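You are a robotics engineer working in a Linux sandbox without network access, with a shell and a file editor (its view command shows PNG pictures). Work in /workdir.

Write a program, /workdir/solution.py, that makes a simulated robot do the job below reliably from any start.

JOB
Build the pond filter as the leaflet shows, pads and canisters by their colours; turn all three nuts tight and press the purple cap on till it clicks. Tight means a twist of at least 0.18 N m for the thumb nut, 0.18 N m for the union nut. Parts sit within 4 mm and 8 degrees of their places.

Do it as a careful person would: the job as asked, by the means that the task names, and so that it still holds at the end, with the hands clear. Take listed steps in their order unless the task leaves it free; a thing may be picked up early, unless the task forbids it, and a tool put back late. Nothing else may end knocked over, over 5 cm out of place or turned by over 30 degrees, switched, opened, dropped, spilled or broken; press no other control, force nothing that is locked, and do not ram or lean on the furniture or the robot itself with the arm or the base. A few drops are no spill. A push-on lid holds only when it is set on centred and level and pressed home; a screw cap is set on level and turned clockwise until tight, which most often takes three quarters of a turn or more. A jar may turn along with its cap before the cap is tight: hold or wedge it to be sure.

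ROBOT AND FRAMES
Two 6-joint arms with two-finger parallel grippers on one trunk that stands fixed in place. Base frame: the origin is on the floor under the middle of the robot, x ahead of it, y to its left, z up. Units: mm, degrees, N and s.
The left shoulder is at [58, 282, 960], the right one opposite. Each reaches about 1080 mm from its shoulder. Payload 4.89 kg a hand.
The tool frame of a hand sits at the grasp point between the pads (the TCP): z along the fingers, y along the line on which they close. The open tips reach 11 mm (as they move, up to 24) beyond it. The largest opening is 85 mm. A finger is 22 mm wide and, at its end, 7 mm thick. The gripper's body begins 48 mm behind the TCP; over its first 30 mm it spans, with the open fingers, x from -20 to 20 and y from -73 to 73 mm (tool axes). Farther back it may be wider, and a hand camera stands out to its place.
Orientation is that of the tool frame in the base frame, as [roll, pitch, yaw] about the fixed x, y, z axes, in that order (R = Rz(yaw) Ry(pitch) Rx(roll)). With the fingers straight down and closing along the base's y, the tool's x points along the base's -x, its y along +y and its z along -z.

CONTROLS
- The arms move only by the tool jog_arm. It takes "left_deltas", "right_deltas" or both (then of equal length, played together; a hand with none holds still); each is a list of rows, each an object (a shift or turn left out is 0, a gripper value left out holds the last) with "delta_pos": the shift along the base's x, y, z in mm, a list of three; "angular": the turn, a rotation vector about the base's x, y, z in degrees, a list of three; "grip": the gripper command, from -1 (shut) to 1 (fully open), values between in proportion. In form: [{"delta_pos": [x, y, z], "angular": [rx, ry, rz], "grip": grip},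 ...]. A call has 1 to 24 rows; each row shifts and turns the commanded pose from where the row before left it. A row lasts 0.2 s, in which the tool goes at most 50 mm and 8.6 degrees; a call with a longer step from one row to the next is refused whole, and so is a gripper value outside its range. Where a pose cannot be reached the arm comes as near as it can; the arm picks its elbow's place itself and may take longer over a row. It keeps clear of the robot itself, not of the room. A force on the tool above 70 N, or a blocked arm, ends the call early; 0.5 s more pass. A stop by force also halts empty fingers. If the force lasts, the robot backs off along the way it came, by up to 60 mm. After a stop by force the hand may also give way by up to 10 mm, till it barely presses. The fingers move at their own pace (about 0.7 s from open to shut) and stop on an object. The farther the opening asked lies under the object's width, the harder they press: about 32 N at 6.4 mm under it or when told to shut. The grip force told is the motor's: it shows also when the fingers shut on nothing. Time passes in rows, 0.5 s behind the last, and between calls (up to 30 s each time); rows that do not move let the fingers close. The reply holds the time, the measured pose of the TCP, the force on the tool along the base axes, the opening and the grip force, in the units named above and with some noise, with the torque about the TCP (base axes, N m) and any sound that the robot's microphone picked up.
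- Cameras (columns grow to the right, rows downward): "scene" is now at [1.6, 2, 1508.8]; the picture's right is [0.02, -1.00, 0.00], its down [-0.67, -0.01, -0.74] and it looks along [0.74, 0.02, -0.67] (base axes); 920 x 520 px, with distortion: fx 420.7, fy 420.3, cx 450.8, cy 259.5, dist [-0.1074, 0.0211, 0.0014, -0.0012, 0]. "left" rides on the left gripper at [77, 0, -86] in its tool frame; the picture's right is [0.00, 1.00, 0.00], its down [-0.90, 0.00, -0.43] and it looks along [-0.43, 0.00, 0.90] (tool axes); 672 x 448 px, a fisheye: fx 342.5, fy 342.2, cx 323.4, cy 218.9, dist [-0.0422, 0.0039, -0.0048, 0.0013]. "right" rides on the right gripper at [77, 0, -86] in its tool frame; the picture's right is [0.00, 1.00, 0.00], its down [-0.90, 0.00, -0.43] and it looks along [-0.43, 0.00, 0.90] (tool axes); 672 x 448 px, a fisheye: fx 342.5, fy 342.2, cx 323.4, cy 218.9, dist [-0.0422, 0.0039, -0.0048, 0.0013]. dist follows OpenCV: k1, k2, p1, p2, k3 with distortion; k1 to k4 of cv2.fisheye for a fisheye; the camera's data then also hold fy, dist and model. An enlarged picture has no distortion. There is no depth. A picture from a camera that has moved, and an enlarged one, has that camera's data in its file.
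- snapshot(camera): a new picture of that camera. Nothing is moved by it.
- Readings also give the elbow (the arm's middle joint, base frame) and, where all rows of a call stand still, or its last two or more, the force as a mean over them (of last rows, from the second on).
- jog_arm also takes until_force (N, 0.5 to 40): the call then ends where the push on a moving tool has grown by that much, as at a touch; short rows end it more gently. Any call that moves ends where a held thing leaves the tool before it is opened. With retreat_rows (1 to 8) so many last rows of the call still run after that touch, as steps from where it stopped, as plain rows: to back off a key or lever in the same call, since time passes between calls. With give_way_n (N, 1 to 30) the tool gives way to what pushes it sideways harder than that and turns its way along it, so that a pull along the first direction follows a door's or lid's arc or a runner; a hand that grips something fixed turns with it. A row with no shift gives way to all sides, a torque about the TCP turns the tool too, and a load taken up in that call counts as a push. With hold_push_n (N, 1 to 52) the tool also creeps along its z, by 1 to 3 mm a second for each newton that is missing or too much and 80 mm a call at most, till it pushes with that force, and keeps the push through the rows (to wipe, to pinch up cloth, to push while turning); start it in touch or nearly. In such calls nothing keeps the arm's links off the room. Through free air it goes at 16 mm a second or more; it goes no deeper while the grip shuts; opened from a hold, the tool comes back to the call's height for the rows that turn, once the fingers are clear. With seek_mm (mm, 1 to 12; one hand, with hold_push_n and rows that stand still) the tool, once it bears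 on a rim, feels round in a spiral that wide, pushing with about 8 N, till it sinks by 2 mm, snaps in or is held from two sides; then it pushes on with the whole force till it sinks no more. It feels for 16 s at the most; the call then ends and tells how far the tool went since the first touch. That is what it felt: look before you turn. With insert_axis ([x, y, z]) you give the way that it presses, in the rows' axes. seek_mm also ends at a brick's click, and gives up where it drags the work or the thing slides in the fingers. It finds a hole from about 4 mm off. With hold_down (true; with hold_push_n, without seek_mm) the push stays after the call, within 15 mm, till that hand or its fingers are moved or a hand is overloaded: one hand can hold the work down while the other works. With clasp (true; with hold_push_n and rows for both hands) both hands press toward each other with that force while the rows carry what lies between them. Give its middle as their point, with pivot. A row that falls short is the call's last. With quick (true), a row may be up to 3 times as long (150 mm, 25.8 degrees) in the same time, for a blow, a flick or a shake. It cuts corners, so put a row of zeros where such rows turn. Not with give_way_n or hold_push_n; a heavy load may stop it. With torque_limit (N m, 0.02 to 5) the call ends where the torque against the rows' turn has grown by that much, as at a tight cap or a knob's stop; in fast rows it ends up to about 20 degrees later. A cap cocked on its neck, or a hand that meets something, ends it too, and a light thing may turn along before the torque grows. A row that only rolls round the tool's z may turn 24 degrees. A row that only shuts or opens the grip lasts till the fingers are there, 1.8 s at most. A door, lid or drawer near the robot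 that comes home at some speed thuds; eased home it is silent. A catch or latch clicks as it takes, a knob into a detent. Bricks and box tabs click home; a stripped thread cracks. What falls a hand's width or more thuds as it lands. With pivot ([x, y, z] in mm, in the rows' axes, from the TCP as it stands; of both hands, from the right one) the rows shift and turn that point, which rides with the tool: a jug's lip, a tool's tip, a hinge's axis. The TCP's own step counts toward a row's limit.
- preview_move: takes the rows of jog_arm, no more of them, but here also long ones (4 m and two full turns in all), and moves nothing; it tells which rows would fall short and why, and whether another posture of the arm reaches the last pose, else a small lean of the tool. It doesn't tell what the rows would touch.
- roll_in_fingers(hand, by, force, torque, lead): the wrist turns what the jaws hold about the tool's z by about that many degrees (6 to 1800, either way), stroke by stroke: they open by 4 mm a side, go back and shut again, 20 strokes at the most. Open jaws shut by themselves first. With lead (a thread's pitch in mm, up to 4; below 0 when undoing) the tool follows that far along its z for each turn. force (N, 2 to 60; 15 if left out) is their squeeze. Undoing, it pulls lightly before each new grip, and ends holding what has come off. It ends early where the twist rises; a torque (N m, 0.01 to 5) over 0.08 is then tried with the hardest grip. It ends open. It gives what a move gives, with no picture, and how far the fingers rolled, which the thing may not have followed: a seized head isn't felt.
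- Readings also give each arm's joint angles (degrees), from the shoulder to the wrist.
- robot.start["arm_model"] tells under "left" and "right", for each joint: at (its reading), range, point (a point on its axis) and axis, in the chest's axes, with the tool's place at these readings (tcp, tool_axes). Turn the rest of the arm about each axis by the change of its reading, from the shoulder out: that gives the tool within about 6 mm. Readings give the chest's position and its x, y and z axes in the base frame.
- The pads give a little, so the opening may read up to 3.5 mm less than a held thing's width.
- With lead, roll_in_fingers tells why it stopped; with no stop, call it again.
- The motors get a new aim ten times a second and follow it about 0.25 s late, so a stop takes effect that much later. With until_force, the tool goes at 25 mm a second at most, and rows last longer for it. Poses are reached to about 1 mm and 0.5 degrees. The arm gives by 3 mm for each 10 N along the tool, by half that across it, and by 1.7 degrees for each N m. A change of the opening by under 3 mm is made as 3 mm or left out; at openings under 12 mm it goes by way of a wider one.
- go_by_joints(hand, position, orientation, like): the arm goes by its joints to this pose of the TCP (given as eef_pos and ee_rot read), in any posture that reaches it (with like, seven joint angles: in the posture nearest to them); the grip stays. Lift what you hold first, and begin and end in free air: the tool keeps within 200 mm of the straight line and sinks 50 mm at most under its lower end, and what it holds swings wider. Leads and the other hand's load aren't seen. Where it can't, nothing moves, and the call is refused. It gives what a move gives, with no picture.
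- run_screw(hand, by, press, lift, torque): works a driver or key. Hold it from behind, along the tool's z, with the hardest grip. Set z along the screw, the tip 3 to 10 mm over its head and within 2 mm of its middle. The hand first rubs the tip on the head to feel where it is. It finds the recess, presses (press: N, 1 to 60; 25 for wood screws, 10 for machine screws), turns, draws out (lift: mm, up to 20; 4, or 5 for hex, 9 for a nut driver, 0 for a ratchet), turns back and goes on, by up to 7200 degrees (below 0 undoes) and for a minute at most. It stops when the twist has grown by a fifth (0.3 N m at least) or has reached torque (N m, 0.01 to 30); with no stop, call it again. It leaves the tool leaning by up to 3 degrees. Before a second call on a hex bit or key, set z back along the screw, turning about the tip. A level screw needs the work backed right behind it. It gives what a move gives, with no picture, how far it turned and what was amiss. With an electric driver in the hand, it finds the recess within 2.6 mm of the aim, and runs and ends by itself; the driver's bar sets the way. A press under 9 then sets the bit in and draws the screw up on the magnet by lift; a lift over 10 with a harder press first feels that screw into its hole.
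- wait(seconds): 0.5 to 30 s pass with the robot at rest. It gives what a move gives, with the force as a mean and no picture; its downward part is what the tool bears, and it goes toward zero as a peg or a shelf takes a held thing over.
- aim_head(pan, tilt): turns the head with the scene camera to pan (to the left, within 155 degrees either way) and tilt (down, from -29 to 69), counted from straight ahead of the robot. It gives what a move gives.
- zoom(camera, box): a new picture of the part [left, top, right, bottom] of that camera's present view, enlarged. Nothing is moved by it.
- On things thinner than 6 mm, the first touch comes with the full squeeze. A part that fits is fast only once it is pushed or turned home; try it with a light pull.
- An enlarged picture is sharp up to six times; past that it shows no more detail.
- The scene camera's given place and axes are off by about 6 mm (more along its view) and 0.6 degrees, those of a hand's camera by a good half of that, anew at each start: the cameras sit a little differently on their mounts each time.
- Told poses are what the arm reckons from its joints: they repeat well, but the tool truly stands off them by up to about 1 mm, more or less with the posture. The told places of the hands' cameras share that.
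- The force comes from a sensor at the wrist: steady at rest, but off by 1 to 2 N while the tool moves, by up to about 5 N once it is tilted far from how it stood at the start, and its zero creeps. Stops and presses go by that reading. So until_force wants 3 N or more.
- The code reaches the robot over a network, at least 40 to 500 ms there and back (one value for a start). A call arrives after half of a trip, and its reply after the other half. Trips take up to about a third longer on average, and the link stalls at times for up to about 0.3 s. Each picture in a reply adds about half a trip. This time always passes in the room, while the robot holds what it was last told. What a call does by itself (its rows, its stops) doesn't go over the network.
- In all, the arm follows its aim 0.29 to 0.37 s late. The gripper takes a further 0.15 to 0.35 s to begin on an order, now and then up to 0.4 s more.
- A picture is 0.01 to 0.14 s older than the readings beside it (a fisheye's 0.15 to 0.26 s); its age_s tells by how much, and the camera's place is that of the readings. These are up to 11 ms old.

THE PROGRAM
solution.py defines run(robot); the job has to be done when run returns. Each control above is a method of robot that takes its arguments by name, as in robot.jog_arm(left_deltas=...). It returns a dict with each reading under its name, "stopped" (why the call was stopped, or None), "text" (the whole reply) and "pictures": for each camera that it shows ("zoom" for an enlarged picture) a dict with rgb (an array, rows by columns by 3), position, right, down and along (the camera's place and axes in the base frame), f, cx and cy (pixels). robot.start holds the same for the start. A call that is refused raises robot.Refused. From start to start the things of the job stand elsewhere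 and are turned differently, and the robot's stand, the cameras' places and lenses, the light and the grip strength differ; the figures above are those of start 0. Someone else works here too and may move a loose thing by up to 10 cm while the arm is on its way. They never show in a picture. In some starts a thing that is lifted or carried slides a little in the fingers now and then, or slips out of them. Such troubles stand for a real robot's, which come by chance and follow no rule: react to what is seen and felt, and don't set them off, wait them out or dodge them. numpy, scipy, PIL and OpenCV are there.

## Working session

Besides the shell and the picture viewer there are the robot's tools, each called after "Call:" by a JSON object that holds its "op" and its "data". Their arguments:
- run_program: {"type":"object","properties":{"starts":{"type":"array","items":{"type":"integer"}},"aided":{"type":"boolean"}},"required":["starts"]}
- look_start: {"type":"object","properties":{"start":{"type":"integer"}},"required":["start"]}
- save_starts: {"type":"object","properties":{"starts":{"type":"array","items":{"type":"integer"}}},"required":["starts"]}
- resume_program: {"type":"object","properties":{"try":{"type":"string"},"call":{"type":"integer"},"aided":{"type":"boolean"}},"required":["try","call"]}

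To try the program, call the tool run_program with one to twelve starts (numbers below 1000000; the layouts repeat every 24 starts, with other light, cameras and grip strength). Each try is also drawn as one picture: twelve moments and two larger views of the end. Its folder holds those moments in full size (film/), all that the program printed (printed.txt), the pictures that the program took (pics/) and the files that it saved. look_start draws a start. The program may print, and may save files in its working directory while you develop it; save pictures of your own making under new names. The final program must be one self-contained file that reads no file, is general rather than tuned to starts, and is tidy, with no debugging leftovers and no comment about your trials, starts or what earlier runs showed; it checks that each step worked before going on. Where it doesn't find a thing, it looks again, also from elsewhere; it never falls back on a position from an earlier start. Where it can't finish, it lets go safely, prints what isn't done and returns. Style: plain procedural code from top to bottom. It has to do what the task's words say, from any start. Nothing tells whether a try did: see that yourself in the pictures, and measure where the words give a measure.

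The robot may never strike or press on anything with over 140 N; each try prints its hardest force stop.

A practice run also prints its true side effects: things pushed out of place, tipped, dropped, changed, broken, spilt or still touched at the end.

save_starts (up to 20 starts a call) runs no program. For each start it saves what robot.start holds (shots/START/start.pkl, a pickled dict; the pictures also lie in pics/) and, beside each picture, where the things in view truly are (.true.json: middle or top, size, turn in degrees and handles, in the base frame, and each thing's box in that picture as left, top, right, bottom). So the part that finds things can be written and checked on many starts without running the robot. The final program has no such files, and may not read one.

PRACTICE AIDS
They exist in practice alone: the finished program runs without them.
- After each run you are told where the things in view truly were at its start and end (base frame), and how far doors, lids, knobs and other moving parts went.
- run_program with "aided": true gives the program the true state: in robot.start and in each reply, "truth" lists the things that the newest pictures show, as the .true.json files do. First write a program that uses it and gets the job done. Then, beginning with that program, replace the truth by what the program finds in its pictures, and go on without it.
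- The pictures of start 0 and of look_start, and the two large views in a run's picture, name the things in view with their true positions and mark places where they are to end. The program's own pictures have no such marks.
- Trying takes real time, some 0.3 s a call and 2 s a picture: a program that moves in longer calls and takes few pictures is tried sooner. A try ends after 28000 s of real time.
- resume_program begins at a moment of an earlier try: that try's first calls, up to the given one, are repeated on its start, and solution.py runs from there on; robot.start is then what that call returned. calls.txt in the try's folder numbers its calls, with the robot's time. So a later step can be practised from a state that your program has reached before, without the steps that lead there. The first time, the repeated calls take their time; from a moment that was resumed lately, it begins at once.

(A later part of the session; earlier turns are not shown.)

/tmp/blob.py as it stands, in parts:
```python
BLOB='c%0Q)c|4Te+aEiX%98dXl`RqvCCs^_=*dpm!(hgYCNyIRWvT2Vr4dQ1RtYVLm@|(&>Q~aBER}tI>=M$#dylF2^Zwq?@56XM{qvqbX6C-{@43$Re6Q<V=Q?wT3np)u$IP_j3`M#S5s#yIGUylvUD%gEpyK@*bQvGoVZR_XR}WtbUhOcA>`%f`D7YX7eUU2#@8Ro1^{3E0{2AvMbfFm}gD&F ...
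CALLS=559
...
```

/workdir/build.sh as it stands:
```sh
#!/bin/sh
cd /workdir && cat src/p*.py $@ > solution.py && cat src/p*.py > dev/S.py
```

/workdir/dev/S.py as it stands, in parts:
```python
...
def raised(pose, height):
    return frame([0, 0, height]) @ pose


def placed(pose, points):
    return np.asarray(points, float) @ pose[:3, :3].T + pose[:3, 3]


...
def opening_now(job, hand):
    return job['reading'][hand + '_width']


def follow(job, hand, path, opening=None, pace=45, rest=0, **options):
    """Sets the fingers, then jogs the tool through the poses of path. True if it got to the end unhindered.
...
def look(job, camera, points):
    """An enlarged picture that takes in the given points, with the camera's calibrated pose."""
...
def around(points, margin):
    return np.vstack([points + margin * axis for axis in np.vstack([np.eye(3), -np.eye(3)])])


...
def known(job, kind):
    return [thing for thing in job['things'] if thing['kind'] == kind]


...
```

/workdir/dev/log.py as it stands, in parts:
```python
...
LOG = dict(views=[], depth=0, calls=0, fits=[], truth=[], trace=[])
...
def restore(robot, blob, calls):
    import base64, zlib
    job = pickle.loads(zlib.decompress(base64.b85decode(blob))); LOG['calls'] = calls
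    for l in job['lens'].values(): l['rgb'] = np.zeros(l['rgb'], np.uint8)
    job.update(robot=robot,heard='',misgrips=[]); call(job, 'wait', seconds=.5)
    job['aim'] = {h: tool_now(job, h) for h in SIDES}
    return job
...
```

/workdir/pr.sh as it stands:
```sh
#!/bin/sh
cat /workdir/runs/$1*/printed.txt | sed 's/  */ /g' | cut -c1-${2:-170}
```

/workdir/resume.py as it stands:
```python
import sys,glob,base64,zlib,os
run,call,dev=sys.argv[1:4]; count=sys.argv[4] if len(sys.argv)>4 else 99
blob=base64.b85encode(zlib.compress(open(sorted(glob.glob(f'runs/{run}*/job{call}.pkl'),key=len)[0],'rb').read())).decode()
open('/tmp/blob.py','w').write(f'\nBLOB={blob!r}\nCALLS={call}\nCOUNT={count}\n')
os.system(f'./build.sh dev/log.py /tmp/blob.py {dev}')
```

```bash
cd /workdir && cat dev/dv.py dev/m4.py dev/drop.py dev/all.py; cat /tmp/ch.py
```

```text
import sys,pickle,time
sys.path.insert(0,'/workdir/dev')
from S import *
from mont import mont
np.set_printoptions(precision=2,suppress=True,linewidth=200)
STARTS=[0,1,2,3,4,5,6,7,9,10,15,16]
def draw(v,things,k=1,im=None,col=(0,255,0),step=2):
    if im is None: im=cv2.resize(v['rgb'],None,fx=k,fy=k,interpolation=cv2.INTER_CUBIC)
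    for shape,pose in things:
        T=inv(v['pose'])@pose; eye=inv(T)[:3,3]; P,_=outline(shape,eye,step); Q=placed(T,P)
        ok=in_sight(v,Q)&~hidden(P,eye,shape)
        for x,y in pixels(v,Q[ok]): cv2.circle(im,(int(((x+.5)*k-.5)*16),int(((y+.5)*k-.5)*16)),12,col,-1,cv2.LINE_AA,4)
    return im
def six(T): return np.r_[T[:3,3],turn_between(np.eye(4),T)]
KIND={'filter brush':'brush','slotted plate':'plate','coarse foam pad':'blue pad','medium foam pad':'green pad','fine foam pad':'red pad','zeolite canister':'white canister','carbon canister':'black canister','filter lid':'lid','quartz sleeve':'sleeve','ultraviolet lamp':'lamp','hose tail':'hose tail','thumb nut':'thumb nut'}
def true_pose(t): return frame([*t['centre'][:2],t['foot_top_z'][0]],[0,0,t['yaw']+90])
def load7(s):
    C=pickle.load(open('/workdir/dev/cal7.pkl','rb'))[s]; d=pickle.load(open(f'/workdir/runs/007_start{s}/pics.pkl','rb'))
    for v,c in zip(d['V'],C['cams']): v['raw']=v['pose']; v['pose']=c; v['tool']=v.get('told',np.eye(4)); v['opening']=85.
    return d['V'],d['truth'],C
def loadlog(run):
    import glob
    L=pickle.load(open(sorted(glob.glob(f'/workdir/runs/{run}*/log.pkl'),key=len)[0],'rb'))
    for v in L['views']:
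        v['rgb']=cv2.imdecode(v['rgb'],1)[...,::-1].copy()
        v.setdefault('tool',v.get('told',np.eye(4)))
        if v['camera'] in SIDES: v['blinds']=[(gripper_shape(v['opening']+g),v['tool']@frame([1,0,1])) for g in(-1,3)]
    return L
def unpack(v):
    v=dict(v,rgb=cv2.imdecode(v['rgb'],1)[...,::-1].copy())
    if v['camera'] in SIDES: v['blinds']=[(gripper_shape(v['opening']+g),v['tool']@frame([1,0,1])) for g in(-1,3)]
    return v
KIND.update({'union nut':'union nut','lamp cap':'cap','filter tank':'box','plate holder':'plate rack','tube holder':'tube rack','filter leaflet':'leaflet'})
def centre(kind,pose): c=corners_of(SHAPES[kind]); return placed(pose,(c.min(0)+c.max(0))/2)
def truth_of(truth,kind,pose):
    c=centre(kind,pose); T=[t for t in truth if KIND.get(t['name'])==kind]
    if not T: return None
    t=min(T,key=lambda t:norm(t['centre']-c)); return t['centre']-c,t['yaw'],t['tilt']
def crop(v,kind,p1,k=.9,dr=True):
    q=pixels(v,placed(inv(v['pose'])@p1,corners_of(SHAPES[kind]))); c=(q.min(0)+q.max(0))/2; r=np.ptp(q,axis=0).max()*k; s=180/r
    M=np.array([[s,0,180-s*c[0]],[0,s,180-s*c[1]]]); w=dict(v,rgb=cv2.warpAffine(v['rgb'],M,(360,360),flags=cv2.INTER_CUBIC),f=v['f']*s,centre=v['centre']*s+M[:,2])
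    return draw(w,[(SHAPES[kind],p1)]*dr,1,step=2.5)
def job_at(run,n):
    import glob
    L=pickle.load(open(f'/workdir/runs/{run}/log.pkl','rb')); v=L['views'][n]
    f=max((int(f.split('job')[-1][:-4]),f) for f in glob.glob(f'/workdir/runs/{run}/job*.pkl') if int(f.split('job')[-1][:-4])<=v['call'])[1]
    job=pickle.load(open(f,'rb')); job['things']=v['things']; job['misgrips']=[]; job['box']=known(job,'box')[0]; return job
from dv import *
for f in sys.argv[1:]:
    job=pickle.load(open(f'/workdir/runs/{f}.pkl','rb')); job['misgrips']=[]; st=STEPS[job['done']]; seat=known(job,st['on'])[0]['pose']@frame(st['at'])
    for k in range(6):
        t=time.time(); m,parts=next_carry(job,st,raised(seat,st['drop']+st['proud']))
        if not parts: print(f,'no parts'); break
        n=len(holds(job,parts[0],parts[0]['pose'],(WIDE_GAP,NARROW_GAP))); a=''
        if not m: m=plan_aside(job,parts[0]); a='aside'
        print(f,st['kind'],six(parts[0]['pose']).round(),n,a,m and (m['part']['kind'],m['way'],round(m['cost']),m['final'],six(m['goal']).round()),'%.1fs'%(time.time()-t))
        if not m or m['final']: break
        m['part']['pose']=m['goal']


DROP=dict(armed=False,rng=None,done=set())
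_travel=travel; _call2=call
def travel(job,hand,goal,load=None,**k):
    if DROP['rng'] is None: DROP['rng']=np.random.default_rng(int(job['lens']['scene']['f']*1000)+SEED)
    if load and job['done'] not in DROP['done']:
        DROP['done'].add(job['done']); DROP['armed']=DROP['rng'].random()<CHANCE[job['done']]
    return _travel(job,hand,goal,load,**k)
def call(job,control,**k):
    if DROP['armed'] and control=='jog_arm':
        DROP['armed']=False; key=[a for a in k if 'deltas' in a][0]; rows=[dict(r) for r in k[key]]; i=int(DROP['rng'].integers(0,max(1,len(rows)-6))); w=opening_now(job,key[:-7])
        rows[i]['grip']=min(1,2*(w+10)/85-1); print('  DROP at row',i,'of',len(rows),'call',LOG['calls'])
        r=_call2(job,control,**{key:rows}); _call2(job,control,**{key:[{'grip':-1}]}); job['aim'][key[:-7]]=tool_now(job,key[:-7]); return dict(r,stopped='dropped')
    return _call2(job,control,**k)
run=guarded(all_steps)
SEED=1;CHANCE=[.5]*5+[.2]*4+[.4]*10
```

```bash
cd /workdir; for s in 9 19 24 18 10; do echo "### $s"; ./pr.sh 028_start$s 190 | awk '/== plate \(0, -59/{f=1} f{print} /== red pad/{exit}' | grep -v 'm side' | head -32; done
```

```text
### 9
== plate (0, -59, 6) True call 62 t=149
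 plan blue pad [822. 366. 740.] ('21.9', ('left', 0, -5), True, [890.0, 120.0, 760.0]) 0.9s
 m 24 blue pad [ 1.7 -0.2 -0.1 -0. 0. -0.3] 0.95 TRUE[0.4 0.1 0.3] y-90 t0
 m 24 blue pad [ 1.7 -0.2 -0.1 -0. 0. -0.3] 0.95 TRUE[0.4 0.1 0.3] y-90 t0
 take True blue pad ('left', 0, -5) 6.8 23.8 call 69
 !! 70 stopped in row 5 (left hand): the held thing left the tool; the commanded pose is now the measured one []
 put False 4.0 call 70
 SCOUR 27 blue pad [845. 300.] 0.90 [823. 337. 778.] t38 TRUE[ 0.4 -0.6 -0.3] y-90 t38 6s
 plan blue pad [823. 362. 746.] ('77.4', ('left', 1, -20), True, [890.0, 120.0, 760.0]) 8.6s
 m 31 blue pad [ 0.1 -5. -0. -0. -0. -1.5] 0.44 TRUE[ 0.1 1.2 -0.3] y-90 t38
 m 31 blue pad [ 0.3 0.8 -0.1 0. -0. 0.1] 0.84 TRUE[ 0.1 -1.4 -0.2] y-90 t38
 take True blue pad ('left', 1, -20) 23.5 11.8 call 90
 m 32 blue pad [-0.5 -0.3 1.7 -0. 0.1 -0.8] 0.79 TRUE[-0.1 -0.1 0.7] y-89 t1
 m 32 blue pad [-0.5 -0.3 1.7 -0. 0.3 -0.8] 0.79 TRUE[-0.1 -0.1 0.7] y-89 t1
 lower True [ 0.7 0.7 -0.3] [-0.9, 1.2, 0.6] False 23.5 call 96
 m 34 blue pad [ 1.1 1.4 -0.8 -0.4 -0.6 -2.9] 0.74 TRUE[2. 0.4 1.1] y-93 t0
 m 34 blue pad [ 1.6 2. -1. -1.5 0. -0.2] 0.67 TRUE[ 0.7 -1.1 1.4] y-93 t0
 inspect True blue pad [ 1. 1.5 -0.8] 0.8 TRUE[3. 1.9 0.2] y-93 t0
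== blue pad (0, 20, 6) True call 99 t=233
 plan green pad [876. 307. 740.] ('7.0', ('left', 0, -5), True, [890.0, 91.0, 760.0]) 0.9s
 m 35 green pad [ 0. -3.1 -0.1 -0. 0. 0.8] 0.96 TRUE[ 0.8 -0.6 0.3] y-85 t0
 m 35 green pad [ 0. -3.1 -0.1 -0. 0. 0.8] 0.96 TRUE[ 0.8 -0.6 0.3] y-85 t0
 take True green pad ('left', 0, -5) 7.3 11.6 call 106
 m 36 green pad [-0.5 0. -0.2 0.5 -0. 0. ] 0.83 TRUE[0.7 0.2 1.2] y-90 t1
 m 36 green pad [-0.5 0. -0.2 0.4 -0. 0. ] 0.83 TRUE[0.7 0.2 1.2] y-90 t1
 lower True [-0.7 0.1 -0.3] [0.1, -0.2, 0.3] False 7.3 call 112
 m 38 green pad [-0.8 0.3 0. -0.2 -0.1 0.1] 0.94 TRUE[ 0.7 -0.3 0.2] y-90 t0
 m 38 green pad [-0.4 0.2 0.6 -0.2 0. 0.1] 0.94 TRUE[ 0.9 -0.3 -0.1] y-90 t0
 inspect True green pad [-0.7 0.3 0. ] 0.2 TRUE[ 0. -0.1 0.2] y-90 t0
== green pad (0, -9, 6) True call 115 t=263
 plan red pad [800. 425. 740.] ('22.3', ('left', 0, -10), True, [890.0, 62.0, 760.0]) 0.9s
 m 39 red pad [ 1.7 -0.1 -0.1 -0. -0. -0.2] 0.94 TRUE[ 0.6 -0.5 0.3] y-93 t0
### 19
== plate (0, -59, 6) True call 62 t=164
 plan blue pad [844. 275. 740.] ('60.7', ('left', 1, -20), True, [890.0, 19.0, 760.0]) 6.6s
 m 24 blue pad [ 1.7 0.1 -0.3 0. -0. -0.4] 0.93 TRUE[-0.8 0.2 -0.1] y-93 t0
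 m 24 blue pad [ 1.7 0.1 -0.3 0. -0. -0.4] 0.93 TRUE[-0.8 0.2 -0.1] y-93 t0
 take True blue pad ('left', 1, -20) 24.0 9.1 call 69
 m 25 blue pad [-0.5 0.4 0.6 0.3 1.4 0. ] 0.73 TRUE[ 0.2 0.2 -0.1] y90 t1
 m 25 blue pad [-0.6 0.3 0.6 0.3 1.5 0. ] 0.74 TRUE[ 0.2 0.3 -0.1] y90 t1
 lower True [-0.5 -0.6 -0.2] [0.0, 0.3, 0.8] False 24.0 call 76
 m 27 blue pad [ 0.8 -0.7 1. 0.4 1.5 1.1] 0.68 TRUE[ 1.8 -1.8 -1.4] y93 t0
 m 27 blue pad [ 1.7 -1.9 0.2 -0.4 1.6 2.2] 0.82 TRUE[ 1.4 -0.1 -0.5] y93 t0
 inspect True blue pad [ 1.3 -2.2 0. ] 1.6 TRUE[ 2.7 -2.3 -0.5] y93 t0
== blue pad (0, 20, 6) True call 79 t=208
 plan green pad [887. 210. 740.] ('13.8', ('left', 0, -20), True, [890.0, -10.0, 760.0]) 0.8s
 m 28 green pad [ 1.3 0.1 -0.1 -0. -0. -0.1] 0.90 TRUE[-0.1 0.3 -0.3] y98 t0
 m 28 green pad [ 1.3 0.1 -0.1 -0. -0. -0.1] 0.90 TRUE[-0.1 0.3 -0.3] y98 t0
 take True green pad ('left', 0, -20) 6.9 15.4 call 86
 m 29 green pad [-0.4 0. 0.2 0.3 0.6 -0.1] 0.41 TRUE[-0.2 0.2 -6.5] y90 t0
 m 29 green pad [ 2.6 0. 6. 0.3 -0.3 -0.2] 0.83 TRUE[0.1 0.2 0. ] y90 t0
 lower True [-0.9 0.3 0.3] [0.1, -0.4, 0.3] False 6.9 call 92
 m 31 green pad [-0.8 -0.3 -0.2 -0.1 -0.3 1.3] 0.92 TRUE[ 0.3 1.2 -0.3] y91 t0
 m 31 green pad [-0.2 -0.7 -0.1 -0.3 -0.1 1.3] 0.91 TRUE[ 0.5 1.2 -0.6] y91 t0
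 inspect True green pad [-0.6 -0.5 -0.2] 0.2 TRUE[-0.3 0.7 -0.5] y91 t0
== green pad (0, -9, 6) True call 95 t=242
 plan red pad [1048. 262. 740.] ('90.8', ('left', 6, -45), np.False_, [1000.0, 290.0, 740.0]) 7.5s
 m 32 red pad [ 1.1 0.1 -0.1 -0. -0. 0. ] 0.94 TRUE[ 0.2 0.1 -0.3] y99 t0
 m 32 red pad [ 1.1 0.1 -0.1 -0. -0. 0. ] 0.94 TRUE[ 0.2 0.1 -0.3] y99 t0
 take True red pad ('left', 6, -45) 18.3 7.6 call 102
 m 33 red pad [-0.5 -0.1 0.9 0.4 0.2 -0.2] 0.88 TRUE[0.3 0.3 0.3] y60 t0
 m 33 red pad [-0.5 -0. 1. 0.4 0.2 -0.2] 0.89 TRUE[0.3 0.3 0.3] y60 t0
 lower True [ 0.2 0.5 -0.5] [-0.3, -1.2, 3.8] False 18.3 call 108
 plan red pad [1000. 291. 740.] ('23.8', ('left', 0, -20), True, [890.0, -39.0, 760.0]) 0.4s
 m 35 red pad [ 0.2 0.2 -0.1 0. 0. 0.1] 0.93 TRUE[-0.5 0.3 0.2] y60 t0
### 24
== plate (0, -59, 6) True call 62 t=147
 plan blue pad [746. 240. 740.] ('23.2', ('left', 0, -15), True, [890.0, 20.0, 760.0]) 0.9s
 m 24 blue pad [ 0.3 0. -0.1 0. -0. -0.1] 0.91 TRUE[0.3 0.1 0.1] y6 t0
 m 24 blue pad [ 0.3 0. -0.1 0. -0. -0.1] 0.91 TRUE[0.3 0.1 0.1] y6 t0
 take True blue pad ('left', 0, -15) 6.5 27.6 call 70
 m 25 blue pad [-0. -0. 0.9 0.5 -0.1 0.1] 0.78 TRUE[0.6 0.4 0.6] y90 t0
 m 25 blue pad [-0.1 0. 0.9 0.4 -0.1 0.1] 0.78 TRUE[0.5 0.3 0.6] y90 t0
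 lower True [-0.3 -0.3 0.4] [1.6, -0.1, 0.0] False 6.5 call 77
 m 27 blue pad [-0.6 0.2 -0.1 0. 0.4 0.3] 0.91 TRUE[ 0.3 -0.2 0.1] y91 t0
 m 27 blue pad [-0.2 0.6 1.4 0.1 -0.4 0.3] 0.84 TRUE[ 0.3 -0.2 -1.7] y91 t0
 inspect True blue pad [-0.6 0.2 -0.1] 0.3 TRUE[-0.3 0.1 0. ] y91 t0
== blue pad (0, 20, 6) True call 80 t=181
 plan green pad [866. 192. 740.] ('14.2', ('left', 0, -15), True, [890.0, -9.0, 760.0]) 1.0s
 m 28 green pad [ 0.8 -0.2 -0.1 -0. -0. -0.3] 0.90 TRUE[ 0.1 -0.7 0.2] y-93 t0
 m 28 green pad [ 0.8 -0.2 -0.1 -0. -0. -0.3] 0.90 TRUE[ 0.1 -0.7 0.2] y-93 t0
 take True green pad ('left', 0, -15) 7.2 10.7 call 87
 m 29 green pad [ 0.2 -0.1 0.2 0.4 -0.2 0.1] 0.80 TRUE[0.5 0. 1.1] y-90 t0
 m 29 green pad [ 0.3 -0.1 0.2 0.4 -0.2 0.1] 0.80 TRUE[0.5 0. 1.1] y-90 t0
 lower True [ 0. -0.5 0.2] [1.5, -1.1, -0.4] False 7.2 call 93
 m 31 green pad [-0.2 -0.2 0.2 0.1 0.5 0.2] 0.93 TRUE[ 0.9 0.2 -0.2] y-90 t0
 m 31 green pad [-0.7 0.3 0.6 0.1 0.8 0.2] 0.92 TRUE[ 1.3 0.2 -0.8] y-90 t0
 inspect True green pad [-0.2 -0.2 0.2] 0.3 TRUE[0.7 0.1 0. ] y-90 t0
== green pad (0, -9, 6) True call 96 t=208
 plan red pad [802. 292. 740.] ('24.2', ('left', 0, -20), True, [890.0, -38.0, 760.0]) 0.9s
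 m 32 red pad [ 0.9 -0.3 -0.2 -0. -0. 0.7] 0.93 TRUE[0.5 0.1 0.2] y0 t0
 m 32 red pad [ 0.9 -0.3 -0.2 -0. -0. 0.7] 0.94 TRUE[0.5 0.1 0.2] y0 t0
 take True red pad ('left', 0, -20) 7.2 12.2 call 103
 m 33 red pad [ 0.4 -0. 0.4 0.5 -0.1 -0. ] 0.80 TRUE[ 0.4 -0.3 0.2] y-90 t0
 m 33 red pad [ 0.4 -0. 0.4 0.5 -0.1 -0. ] 0.79 TRUE[ 0.4 -0.3 0.2] y-90 t0
 lower True [ 0.8 -0.1 0. ] [1.7, -0.5, -0.8] False 7.2 call 109
 m 35 red pad [0. 0.7 0.3 0.1 0.5 0.1] 0.95 TRUE[ 0.7 -0.7 -0.3] y-90 t0
 m 35 red pad [-1.2 0.9 1. 0.3 0.9 0.1] 0.92 TRUE[ 1.1 -0.8 -1. ] y-90 t0
### 18
== plate (0, -59, 6) True call 62 t=156
 plan blue pad [979. 394. 740.] ('22.9', ('left', 0, -15), True, [890.0, 170.0, 760.0]) 0.9s
 m 24 blue pad [ 1.3 0.4 -0.1 -0. -0. -0. ] 0.91 TRUE[ 0.3 -0.3 -0.1] y109 t0
 m 24 blue pad [ 1.3 0.4 -0.1 -0. 0. -0. ] 0.91 TRUE[ 0.3 -0.3 -0.1] y109 t0
 take True blue pad ('left', 0, -15) 6.8 20.5 call 69
 m 25 blue pad [-0. -0.1 0.6 0.2 -0.3 0.2] 0.83 TRUE[-0.2 0.1 0.5] y90 t0
 m 25 blue pad [-0.1 -0. 0.7 0.2 -0.3 0.2] 0.83 TRUE[-0.2 0. 0.6] y90 t0
 lower True [ 0.2 0.5 -0. ] [0.5, 0.5, 1.4] False 6.8 call 75
 m 27 blue pad [-0.3 0.7 0.1 -0.2 0.3 0.5] 0.92 TRUE[ 0.1 -0.4 -0.3] y90 t0
 m 27 blue pad [-0.9 0.3 0.8 -0.1 0.8 0.5] 0.91 TRUE[ 0.4 -0.4 -0.9] y90 t0
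 inspect True blue pad [-0.2 0.7 0.1] 0.3 TRUE[-0.2 0.3 -0.2] y90 t0
== blue pad (0, 20, 6) True call 78 t=186
 plan green pad [810. 391. 740.] ('11.9', ('left', 0, -5), True, [890.0, 141.0, 760.0]) 0.9s
 m 28 green pad [ 1.1 0. -0.1 -0. -0. -0.3] 0.94 TRUE[ 0.1 -0.3 -0.1] y-90 t0
 m 28 green pad [ 1.1 0. -0.1 -0. -0. -0.3] 0.94 TRUE[ 0.1 -0.3 -0.1] y-90 t0
 take True green pad ('left', 0, -5) 6.5 34.2 call 85
 m 29 green pad [-0.1 0. 0.4 0.3 -0.3 0.1] 0.83 TRUE[-0.1 0.1 0.5] y-90 t0
 m 29 green pad [-0.1 0. 0.4 0.2 -0.3 0.1] 0.83 TRUE[-0.1 0. 0.5] y-90 t0
 lower True [0.5 0.2 0.2] [-0.3, 0.6, 0.2] False 6.5 call 91
 m 31 green pad [0.3 0.3 0.1 0. 0.3 0.2] 0.95 TRUE[ 0.5 -0.1 -0.2] y-90 t0
 m 31 green pad [ 0.7 0.3 1.7 0.2 -1.7 0.2] 0.92 TRUE[-0.1 -0.2 -2.1] y-90 t0
 inspect True green pad [0.3 0.4 0.1] 0.2 TRUE[ 0.8 0.3 -0.2] y-90 t0
== green pad (0, -9, 6) True call 94 t=217
 plan red pad [900. 457. 740.] ('21.9', ('left', 0, -5), True, [890.0, 112.0, 760.0]) 0.9s
 m 32 red pad [ 1.2 -0.1 -0.1 -0. -0. -0.3] 0.93 TRUE[-0.3 0.4 -0. ] y-91 t0
 m 32 red pad [ 1.2 -0.1 -0.1 -0. -0. -0.3] 0.93 TRUE[-0.3 0.4 -0. ] y-91 t0
 take True red pad ('left', 0, -5) 6.5 34.3 call 101
 m 33 red pad [0.3 0. 0.3 0.3 0.3 0. ] 0.83 TRUE[-0.1 -0.1 0. ] y-90 t0
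 m 33 red pad [0.3 0. 0.3 0.3 0.3 0. ] 0.84 TRUE[-0.1 -0.1 0. ] y-90 t0
 lower True [ 0.1 -0.2 -0.1] [-0.4, -0.2, 0.8] False 6.5 call 107
 m 35 red pad [-0.1 0. 0.1 0.1 0.4 0.1] 0.95 TRUE[ 0.2 0.2 -0.2] y-90 t0
 m 35 red pad [-0.4 0.3 0.5 0.1 0.7 0.1] 0.94 TRUE[ 0.3 0.1 -0.5] y-90 t0
### 10
== plate (0, -59, 6) True call 63 t=160
 plan blue pad [827. 409. 740.] ('21.8', ('left', 0, 0), True, [890.0, 170.0, 760.0]) 1.0s
 m 24 blue pad [ 0.8 0.2 -0.1 -0. 0. -0.2] 0.93 TRUE[ 0.9 -0.1 0.3] y-84 t0
 m 24 blue pad [ 0.8 0.2 -0.1 -0. 0. -0.2] 0.93 TRUE[ 0.9 -0.1 0.3] y-84 t0
 take True blue pad ('left', 0, 0) 6.4 34.5 call 70
 m 25 blue pad [-0.5 0. -0.1 0.2 0.1 0.1] 0.87 TRUE[ 0.1 -0. 0.8] y-90 t0
 m 25 blue pad [-0.5 0. -0.1 0.2 0.2 0.1] 0.88 TRUE[ 0.1 -0. 0.8] y-90 t0
 lower True [ 0.3 0.3 -0.4] [0.3, 0.0, -0.1] False 6.4 call 76
 m 27 blue pad [-0.3 0.5 -0.2 -0.2 0.3 -0.3] 0.94 TRUE[0.4 0.1 0.4] y-90 t0
 m 27 blue pad [-0.7 0.3 0.4 -0.2 0.4 -0.3] 0.94 TRUE[0.5 0.1 0.2] y-90 t0
 inspect True blue pad [-0.3 0.4 -0.2] 0.2 TRUE[0.1 0.5 0.2] y-90 t0
== blue pad (0, 20, 6) True call 79 t=191
 plan green pad [801. 349. 740.] ('11.9', ('left', 0, -5), True, [890.0, 141.0, 760.0]) 0.9s
 m 28 green pad [ 0.6 0. -0.1 -0. -0. -0.1] 0.93 TRUE[ 0.5 -0.3 0.3] y-90 t0
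 m 28 green pad [ 0.6 0. -0.1 -0. -0. -0.1] 0.93 TRUE[ 0.5 -0.3 0.3] y-90 t0
 take True green pad ('left', 0, -5) 6.7 19.6 call 86
 !! 87 stopped in row 5 (left hand): the held thing left the tool; the commanded pose is now the measured one []
 put False 4.3 call 87
 SCOUR 31 green pad [805. 310.] 0.88 [805. 350. 780.] t0 TRUE[0.6 0.4 1.4] y-89 t0 7s
 SCOUR 36 brush [1005. 310.] 0.81 [992. 298. 781.] t1 TRUE[0.6 0.1 0.2] y-6 t0 4s
 plan green pad [805. 350. 739.] ('11.9', ('left', 0, -5), True, [890.0, 141.0, 760.0]) 0.4s
 m 40 green pad [ 0.3 0.3 0.1 -0. -0. -0. ] 0.94 TRUE[0.2 0.1 1.4] y-89 t0
 m 40 green pad [ 0.3 0.3 0.1 -0. -0. -0.1] 0.94 TRUE[0.2 0.1 1.4] y-89 t0
 take True green pad ('left', 0, -5) 7.2 12.0 call 118
 m 41 green pad [ 0.2 -0. -0.4 0.6 0. 0.1] 0.84 TRUE[0.4 0.3 0.9] y-90 t0
 m 41 green pad [ 0.2 -0. -0.4 0.7 0. 0.1] 0.84 TRUE[0.4 0.3 0.9] y-90 t0
 lower True [ 0.4 -0.2 -0.3] [1.0, 0.0, 0.1] False 7.2 call 124
 m 43 green pad [ 0.1 0.2 0. -0.1 0.5 0.2] 0.95 TRUE[1.2 0.3 0.2] y-90 t0
 m 43 green pad [ 0.6 0.4 2.3 -0.1 -1.4 0.2] 0.92 TRUE[ 0.6 0.3 -1.8] y-90 t0
 inspect True green pad [-0.1 0.2 0. ] 0.2 TRUE[1.1 0.5 0.2] y-90 t0
== green pad (0, -9, 6) True call 127 t=300
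 plan red pad [798. 482. 740.] ('58.8', ('left', 1, 0), True, [890.0, 112.0, 760.0]) 5.8s
```

```bash
cd /workdir && cat src/p3_pictures.py; sed -n 1,60p src/p5_search.py
```

```text
# ---------------------------------------------------------------- pictures

CAMERA_MOUNT = frame([76.8, 0, -85.9], [0, -25.47, 0]) @ frame(turn=[0, 0, 90])
WRIST = [block((20, 95), (-16, 16), (-123, -83)), drum(45, (-290, -190))]


def camera_pose(picture):
    pose = frame(picture['position'])
    pose[:3, :3] = Rotation.from_matrix(np.c_[picture['right'], picture['down'], picture['along']]).as_matrix()
    return pose


def lens_pixels(lens, seen):
    """Where points given in a camera's frame lie in its plain, distorted picture."""
    off_axis = np.maximum(np.hypot(seen[:, 0], seen[:, 1]), 1e-6)
    if lens['model'] == 'fisheye':
        radius = np.minimum(np.arctan2(off_axis, seen[:, 2]), .8)
    else:
        radius = off_axis / np.maximum(seen[:, 2], 1)
    radius = radius * (1 + lens['dist'][0] * radius ** 2 + lens['dist'][1] * radius ** 4)
    return seen[:, :2] * (radius / off_axis)[:, None] * lens['f'] + [lens['cx'], lens['cy']]


def pixels(view, seen):
    """Where points given in a camera's frame lie in one of its enlarged pictures."""
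    return seen[..., :2] / np.maximum(seen[..., 2:], 1) * view['f'] + view['centre']


def gripper_shape(opening):
    """The gripper without its camera and the wrist, in the tool's frame."""
    tip, gap = tip_reach(opening), opening / 2
    shape = [block((-20, 20), (-43, 43), (-98, -48)), drum(39, (-190, -98)),
             block((-56, -32), (-18, 18), (-123, -83))]
    for side in (1, -1):
        shape += [block((-11, 11), (side * gap, side * (gap + 7)), (tip - 38, tip - 2)),
                  block((-9, 9), (side * gap, side * (gap + 7)), (tip - 2, tip)),
                  block((-8, 8), (side * (gap + 7), side * (gap + 13.5)), (tip - 42, tip - 6)),
                  block((-14, 14), (side * gap, side * (gap + 16)), (tip - 50, tip - 37)),
                  block((-15, 15), (side * gap, side * (gap + 34)), (tip - 62, tip - 43)),
                  block((-19, 19), (side * gap / 2, side * (gap / 2 + 56)), (-55, tip - 60)),
                  block((-20, 20), (side * 43, side * 73), (-95, -55))]
    return shape


def look(job, camera, points):
    """An enlarged picture that takes in the given points, with the camera's calibrated pose."""
    lens = job['lens'][camera]
    tool, opening = (tool_now(job, camera), opening_now(job, camera)) if camera in SIDES else (np.eye(4), 0)
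    view = dict(camera=camera, tool=tool, opening=opening, pose=tool @ job['mount'][camera], blinds=[
        (gripper_shape(opening_now(job, hand) + grow) + WRIST * (hand != camera), tool_now(job, hand) @ frame([1, 0, 1]))
        for hand in SIDES for grow in (-1, 3)])
    spots = lens_pixels(lens, placed(inv(view['pose']), points))
    size = np.array(lens['rgb'].shape[1::-1])
    low = np.clip(np.floor(spots.min(0)), 0, size - 24)
    high = np.clip(np.ceil(spots.max(0)), low + 24, size)
    picture = call(job, 'zoom', camera=camera, box=[int(edge) for edge in (*low, *high)])['pictures']['zoom']
    return dict(view, rgb=picture['rgb'], f=picture['f'], centre=np.array([picture['cx'], picture['cy']]))


def around(points, margin):
    return np.vstack([points + margin * axis for axis in np.vstack([np.eye(3), -np.eye(3)])])


# ---------------------------------------------------------------- finding by colour

# Brightness, redness and blueness (logarithms, relative to the table top), and their spreads.
COLOURS = {
    'table': ([-.05, 0, 0], [.25, .03, .04]),
    'slate': ([-.6, -.21, .11], [.4, .04, .04]),
    'white': ([.1, -.09, .15], [.35, .04, .06]),
    'black': ([-1.3, -.09, .16], [.4, .045, .06]),
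    'wood': ([-.75, .15, -.05], [.3, .05, .06]),
    'blue': ([-.6, -.7, .66], [.5, .18, .15]),
    'green': ([-.7, -.8, -.45], [.5, .2, .17]),
    'red': ([-.7, .85, .04], [.5, .2, .13]),
    'yellow': ([-.15, .1, -.8], [.4, .08, .22]),
    'purple': ([-.5, .35, .8], [.5, .15, .2]),
}
WORK_AREA = block((580, 1300), (-800, 800), (0, 0))['corners']
TABLE_TOP = block((-280, 200), (-635, 635), (0, 0))['corners']
SLOTS = {
    'plate': ('plate rack', [(0, y, 6) for y in (-24, 24)]),
    'lamp': ('tube rack', [(0, y, 6) for y in (-68, 0, 68)]),
    'sleeve': ('tube rack', [(0, y, 6) for y in (-68, 68)]),
    'hose tail': ('tube rack', [(0, y, 29) for y in (-68, 68)]),
}
FIXTURES = ('box', 'leaflet', 'plate rack', 'tube rack')


def is_round(kind):
    return all(len(solid['corners']) > 8 for solid in SHAPES[kind])


def resting(kind, tip):
    """A part on a flat top at the origin, tipped about its x by roughly that angle."""
    poses = [frame(turn=[tip + extra, 0, 0]) for extra in (np.arange(-14, 14, .5) if tip % 180 else [0])]
    poses = [raised(pose, -placed(pose, corners_of(SHAPES[kind]))[:, 2].min()) for pose in poses]
    return min(poses, key=lambda pose: placed(pose, middle_of(SHAPES[kind]))[2])


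def stances(kind, tip):
    if kind in ('box', 'leaflet'):
        turns = range(-30, 31, 5)
    elif tip == 0 and is_round(kind):
        turns = [0]
    else:
        turns = range(0, 360, 15) if tip else range(0, 360 if kind == 'lid' else 180, 10)
    rest = resting(kind, tip)
    return [frame(turn=[0, 0, turn]) @ rest for turn in turns]


def patches(view, shape, pose):
    """The colour and the outline in the picture of each solid."""
    seen = inv(view['pose']) @ pose
    return [(solid['colour'], cv2.convexHull(pixels(view, placed(seen, solid['corners'])).astype(np.float32)))
            for solid in shape]


def silhouette(view, shape, pose):
    mask = np.zeros(view['rgb'].shape[:2], np.uint8)
    for _, hull in patches(view, shape, pose):
```

```bash
cd /workdir && ls runs | grep 028 && sed -n 72,80p runs/028_start19/calls.txt | cut -c1-200 && cat > dev/e30.py <<'EOF'
def tr(job,tag):
    p=known(job,'blue pad')[0]
    look(job,'left',around(placed(job['box']['pose'],[[0,20,60]]),70))
    t=[t for t in LOG['truth'] if t['name']=='coarse foam pad'][0]
    print(tag,placed(inv(job['box']['pose']),t['centre']),t['yaw'],t['tilt'],t['size'] if 'size' in t else '',opening_now(job,'left'),job['reading']['left_ft_force'])
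@guarded
def run(robot):
    job = restore(robot,BLOB,CALLS); hand='left'
    tr(job,'held')
    tool=job['aim'][hand]; w=opening_now(job, hand)
    follow(job,hand,[],w+8,rest=5); tr(job,'open8')
    for h in (4,8,12,16,20,25,40):
        follow(job,hand,[raised(tool,h)],rest=2); tr(job,'up%d'%h)
EOF
python resume.py 028_start19 62 dev/e30.py
```

```text
028_start10
028_start11
028_start18
028_start19
028_start24
028_start9
72 196.3 s zoom
73 196.7 s zoom
74 198.4 s jog_arm
75 200.1 s jog_arm
76 203.3 s jog_arm
77 205.6 s jog_arm
78 208.2 s jog_arm
79 208.4 s zoom
80 215.1 s jog_arm
```

Call:
{"op": "resume_program", "data": {"try": "028_start19", "call": 76, "aided": true}}

```text
start 19: the program ran to its end; ended at 222 s after 18 calls; force stops 0; side effects: none; picture: runs/029_start19/film.png
truly, at the start (base frame, mm): filter brush middle [703.0, 336.0, 781.0], turned -71.0 degrees; filter brush middle [743.0, 487.0, 781.0], turned -137.0 degrees; filter brush middle [655.0, 509.0, 781.0], turned -109.0 degrees; filter brush middle [629.0, 343.0, 781.0], turned -33.0 degrees; slotted plate middle [974.0, 447.0, 787.0], turned -112.0 degrees; slotted plate middle [957.0, 402.0, 787.0], turned -112.0 degrees; coarse foam pad middle [845.0, 275.0, 781.0], turned -93.0 degrees; medium foam pad middle [888.0, 210.0, 781.0], turned 98.0 degrees; fine foam pad middle [1049.0, 262.0, 781.0], turned 99.0 degrees; zeolite canister middle [714.0, -253.0, 781.0], turned -71.0 degrees; carbon canister middle [650.0, -418.0, 781.0], turned 138.0 degrees; filter lid middle [727.0, 72.0, 769.0], turned -88.0 degrees; quartz sleeve middle [665.0, -138.0, 792.0], turned 170.0 degrees; ultraviolet lamp middle [919.0, -298.0, 796.0], turned -96.0 degrees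; hose tail middle [912.0, -366.0, 794.0], turned -96.0 degrees; thumb nut middle [973.0, -441.0, 753.0], turned -163.0 degrees
truly, at the end (base frame, mm): filter brush middle [703.0, 336.0, 781.0], turned -71.0 degrees; filter brush middle [743.0, 487.0, 781.0], turned -137.0 degrees; filter brush middle [655.0, 509.0, 781.0], turned -109.0 degrees; filter brush middle [629.0, 343.0, 781.0], turned -33.0 degrees; slotted plate middle [890.0, -59.0, 787.0], turned -90.0 degrees; slotted plate middle [890.0, 41.0, 787.0], turned -90.0 degrees; coarse foam pad middle [892.0, 18.0, 787.0], turned 93.0 degrees; medium foam pad middle [888.0, 210.0, 781.0], turned 98.0 degrees; fine foam pad middle [1049.0, 262.0, 781.0], turned 99.0 degrees; zeolite canister middle [714.0, -253.0, 781.0], turned -71.0 degrees; carbon canister middle [650.0, -418.0, 781.0], turned 138.0 degrees; filter lid middle [727.0, 72.0, 769.0], turned -88.0 degrees; quartz sleeve middle [665.0, -138.0, 792.0], turned 170.0 degrees; ultraviolet lamp middle [919.0, -298.0, 796.0], turned -96.0 degrees; hose tail middle [912.0, -366.0, 794.0], turned -96.0 degrees; thumb nut middle [973.0, -441.0, 753.0], turned -163.0 degrees
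```

```bash
cd /workdir && ./pr.sh 029; ls runs/029_start19/pics | head -20
```

```text
held [-1.3 19.7 61.5] 90.0 2 [24.0, 117.0, 82.0] 24.0 [-0.2, 0.1, 0.7]
open8 [ 1.7 19.7 47.5] 92.0 1 [24.0, 117.0, 82.0] 32.7 [1.0, 0.3, 1.7]
up4 [ 1.7 18.7 46.5] 93.0 0 [24.0, 117.0, 82.0] 32.4 [0.0, 0.1, 0.9]
up8 [ 1.7 18.7 46.5] 93.0 0 [24.0, 117.0, 82.0] 32.4 [-0.8, 0.8, 0.9]
up12 [ 1.7 18.7 46.5] 93.0 0 [24.0, 117.0, 82.0] 32.4 [0.1, 0.4, 1.0]
up16 [ 1.7 18.7 46.5] 93.0 0 [24.0, 117.0, 82.0] 32.4 [-0.3, -0.2, 0.4]
up20 [ 1.7 18.7 46.5] 93.0 0 [24.0, 117.0, 82.0] 32.4 [-0.6, 0.1, 0.4]
up25 [ 1.7 18.7 46.5] 93.0 0 [24.0, 117.0, 82.0] 32.4 [-0.5, -0.1, 0.8]
up40 [ 1.7 18.7 46.5] 93.0 0 [24.0, 117.0, 82.0] 32.4 [-0.4, 0.3, 0.2]
 
103_zoom.json
103_zoom.png
106_zoom.json
106_zoom.png
108_zoom.json
108_zoom.png
110_zoom.json
110_zoom.png
112_zoom.json
112_zoom.png
114_zoom.json
114_zoom.png
116_zoom.json
116_zoom.png
119_zoom.json
119_zoom.png
121_zoom.json
121_zoom.png
```

```bash
cd /workdir && cat > dev/e30.py <<'EOF'
def tr(job,tag):
    p=known(job,'blue pad')[0]
    look(job,'left',around(placed(job['box']['pose'],[[0,20,60]]),70))
    t=[t for t in LOG['truth'] if t['name']=='coarse foam pad'][0]
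    print(tag,placed(inv(job['box']['pose']),t['centre']),t['yaw'],t['tilt'],t['size'] if 'size' in t else '',opening_now(job,'left'),job['reading']['left_ft_force'])
@guarded
def run(robot):
    job = restore(robot,BLOB,CALLS); hand='left'
    tr(job,'held')
    tool=job['aim'][hand]; w=opening_now(job, hand)
    follow(job,hand,[raised(tool,-16)],until_force=6); tr(job,'down')
    tool=job['aim'][hand]
    follow(job,hand,[],w+8,rest=5); tr(job,'open8')
    for h in (10,25,40):
        follow(job,hand,[raised(tool,h)],rest=2); tr(job,'up%d'%h)
EOF
python resume.py 028_start19 62 dev/e30.py
```

```text
(no output)
```

Call:
{"op": "resume_program", "data": {"try": "028_start19", "call": 76, "aided": true}}

```text
start 19: the program ran to its end; ended at 216 s after 12 calls; force stops 0; side effects: none; picture: runs/030_start19/film.png
truly, at the start (base frame, mm): filter brush middle [703.0, 336.0, 781.0], turned -71.0 degrees; filter brush middle [743.0, 487.0, 781.0], turned -137.0 degrees; filter brush middle [655.0, 509.0, 781.0], turned -109.0 degrees; filter brush middle [629.0, 343.0, 781.0], turned -33.0 degrees; slotted plate middle [974.0, 447.0, 787.0], turned -112.0 degrees; slotted plate middle [957.0, 402.0, 787.0], turned -112.0 degrees; coarse foam pad middle [845.0, 275.0, 781.0], turned -93.0 degrees; medium foam pad middle [888.0, 210.0, 781.0], turned 98.0 degrees; fine foam pad middle [1049.0, 262.0, 781.0], turned 99.0 degrees; zeolite canister middle [714.0, -253.0, 781.0], turned -71.0 degrees; carbon canister middle [650.0, -418.0, 781.0], turned 138.0 degrees; filter lid middle [727.0, 72.0, 769.0], turned -88.0 degrees; quartz sleeve middle [665.0, -138.0, 792.0], turned 170.0 degrees; ultraviolet lamp middle [919.0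, -298.0, 796.0], turned -96.0 degrees; hose tail middle [912.0, -366.0, 794.0], turned -96.0 degrees; thumb nut middle [973.0, -441.0, 753.0], turned -163.0 degrees
truly, at the end (base frame, mm): filter brush middle [703.0, 336.0, 781.0], turned -71.0 degrees; filter brush middle [743.0, 487.0, 781.0], turned -137.0 degrees; filter brush middle [655.0, 509.0, 781.0], turned -109.0 degrees; filter brush middle [629.0, 343.0, 781.0], turned -33.0 degrees; slotted plate middle [889.0, -59.0, 787.0], turned -90.0 degrees; slotted plate middle [889.0, 41.0, 787.0], turned -90.0 degrees; coarse foam pad middle [892.0, 16.0, 787.0], turned 93.0 degrees; medium foam pad middle [888.0, 210.0, 781.0], turned 98.0 degrees; fine foam pad middle [1049.0, 262.0, 781.0], turned 99.0 degrees; zeolite canister middle [714.0, -253.0, 781.0], turned -71.0 degrees; carbon canister middle [650.0, -418.0, 781.0], turned 138.0 degrees; filter lid middle [727.0, 72.0, 769.0], turned -88.0 degrees; quartz sleeve middle [665.0, -138.0, 792.0], turned 170.0 degrees; ultraviolet lamp middle [919.0, -298.0, 796.0], turned -96.0 degrees; hose tail middle [912.0, -366.0, 794.0], turned -96.0 degrees; thumb nut middle [973.0, -441.0, 753.0], turned -163.0 degrees
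```

```bash
cd /workdir && ./pr.sh 030
```

```text
held [-1.3 19.7 61.5] 90.0 2 [24.0, 117.0, 82.0] 24.0 [-0.2, 0.1, 0.7]
down [-1.3 19.7 46.5] 90.0 1 [24.0, 117.0, 82.0] 24.0 [-0.6, -0.4, 2.9]
open8 [ 0.7 17.7 46.5] 92.0 0 [24.0, 117.0, 82.0] 32.7 [1.0, 0.6, 1.4]
up10 [ 0.7 17.7 47.5] 93.0 1 [24.0, 117.0, 82.0] 32.7 [1.0, 0.7, 1.6]
up25 [ 1.7 16.7 46.5] 93.0 0 [24.0, 117.0, 82.0] 32.4 [-0.3, 0.7, 0.7]
up40 [ 1.7 16.7 46.5] 93.0 0 [24.0, 117.0, 82.0] 32.4 [-0.1, 0.2, 0.4]
 
```

```bash
cd /workdir && sed -i 's/w+8,rest=5/42,rest=5/; /until_force=6/d' dev/e30.py && python resume.py 028_start19 62 dev/e30.py
```

```text
(no output)
```

Call:
{"op": "resume_program", "data": {"try": "028_start19", "call": 76, "aided": true}}

```text
start 19: the program ran to its end; ended at 214 s after 10 calls; force stops 0; side effects: none; picture: runs/031_start19/film.png
truly, at the start (base frame, mm): filter brush middle [703.0, 336.0, 781.0], turned -71.0 degrees; filter brush middle [743.0, 487.0, 781.0], turned -137.0 degrees; filter brush middle [655.0, 509.0, 781.0], turned -109.0 degrees; filter brush middle [629.0, 343.0, 781.0], turned -33.0 degrees; slotted plate middle [974.0, 447.0, 787.0], turned -112.0 degrees; slotted plate middle [957.0, 402.0, 787.0], turned -112.0 degrees; coarse foam pad middle [845.0, 275.0, 781.0], turned -93.0 degrees; medium foam pad middle [888.0, 210.0, 781.0], turned 98.0 degrees; fine foam pad middle [1049.0, 262.0, 781.0], turned 99.0 degrees; zeolite canister middle [714.0, -253.0, 781.0], turned -71.0 degrees; carbon canister middle [650.0, -418.0, 781.0], turned 138.0 degrees; filter lid middle [727.0, 72.0, 769.0], turned -88.0 degrees; quartz sleeve middle [665.0, -138.0, 792.0], turned 170.0 degrees; ultraviolet lamp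 middle [919.0, -298.0, 796.0], turned -96.0 degrees; hose tail middle [912.0, -366.0, 794.0], turned -96.0 degrees; thumb nut middle [973.0, -441.0, 753.0], turned -163.0 degrees
truly, at the end (base frame, mm): filter brush middle [703.0, 336.0, 781.0], turned -71.0 degrees; filter brush middle [743.0, 487.0, 781.0], turned -137.0 degrees; filter brush middle [655.0, 509.0, 781.0], turned -109.0 degrees; filter brush middle [629.0, 343.0, 781.0], turned -33.0 degrees; slotted plate middle [890.0, -59.0, 787.0], turned -90.0 degrees; slotted plate middle [891.0, 40.0, 787.0], turned -90.0 degrees; coarse foam pad middle [893.0, 17.0, 787.0], turned 93.0 degrees; medium foam pad middle [888.0, 210.0, 781.0], turned 98.0 degrees; fine foam pad middle [1049.0, 262.0, 781.0], turned 99.0 degrees; zeolite canister middle [714.0, -253.0, 781.0], turned -71.0 degrees; carbon canister middle [650.0, -418.0, 781.0], turned 138.0 degrees; filter lid middle [727.0, 72.0, 769.0], turned -88.0 degrees; quartz sleeve middle [665.0, -138.0, 792.0], turned 170.0 degrees; ultraviolet lamp middle [919.0, -298.0, 796.0], turned -96.0 degrees; hose tail middle [912.0, -366.0, 794.0], turned -96.0 degrees; thumb nut middle [973.0, -441.0, 753.0], turned -163.0 degrees
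```

```bash
cd /workdir && ./pr.sh 031; ls runs/031*/pics/*.png
```

```text
held [-1.3 19.7 61.5] 90.0 2 [24.0, 117.0, 82.0] 24.0 [-0.2, 0.1, 0.7]
open8 [ 2.7 17.7 46.5] 93.0 0 [24.0, 117.0, 82.0] 42.3 [-0.3, 0.4, 1.1]
up10 [ 2.7 17.7 46.5] 93.0 0 [24.0, 117.0, 82.0] 42.3 [0.1, 0.4, 0.5]
up25 [ 2.7 17.7 46.5] 93.0 0 [24.0, 117.0, 82.0] 42.3 [-0.3, 0.8, 1.0]
up40 [ 2.7 17.7 46.5] 93.0 0 [24.0, 117.0, 82.0] 42.3 [-0.2, 0.3, 1.0]
 
runs/031_start19/pics/104_zoom.png
runs/031_start19/pics/106_zoom.png
runs/031_start19/pics/108_zoom.png
runs/031_start19/pics/111_zoom.png
runs/031_start19/pics/113_zoom.png
```

```bash
cd /workdir && python -c "
import cv2,numpy as np
a=[cv2.imread(f'runs/031_start19/pics/{n}_zoom.png') for n in (104,106)]
cv2.imwrite('pics/a.png',np.hstack(a))"
```

```text
(no output)
```

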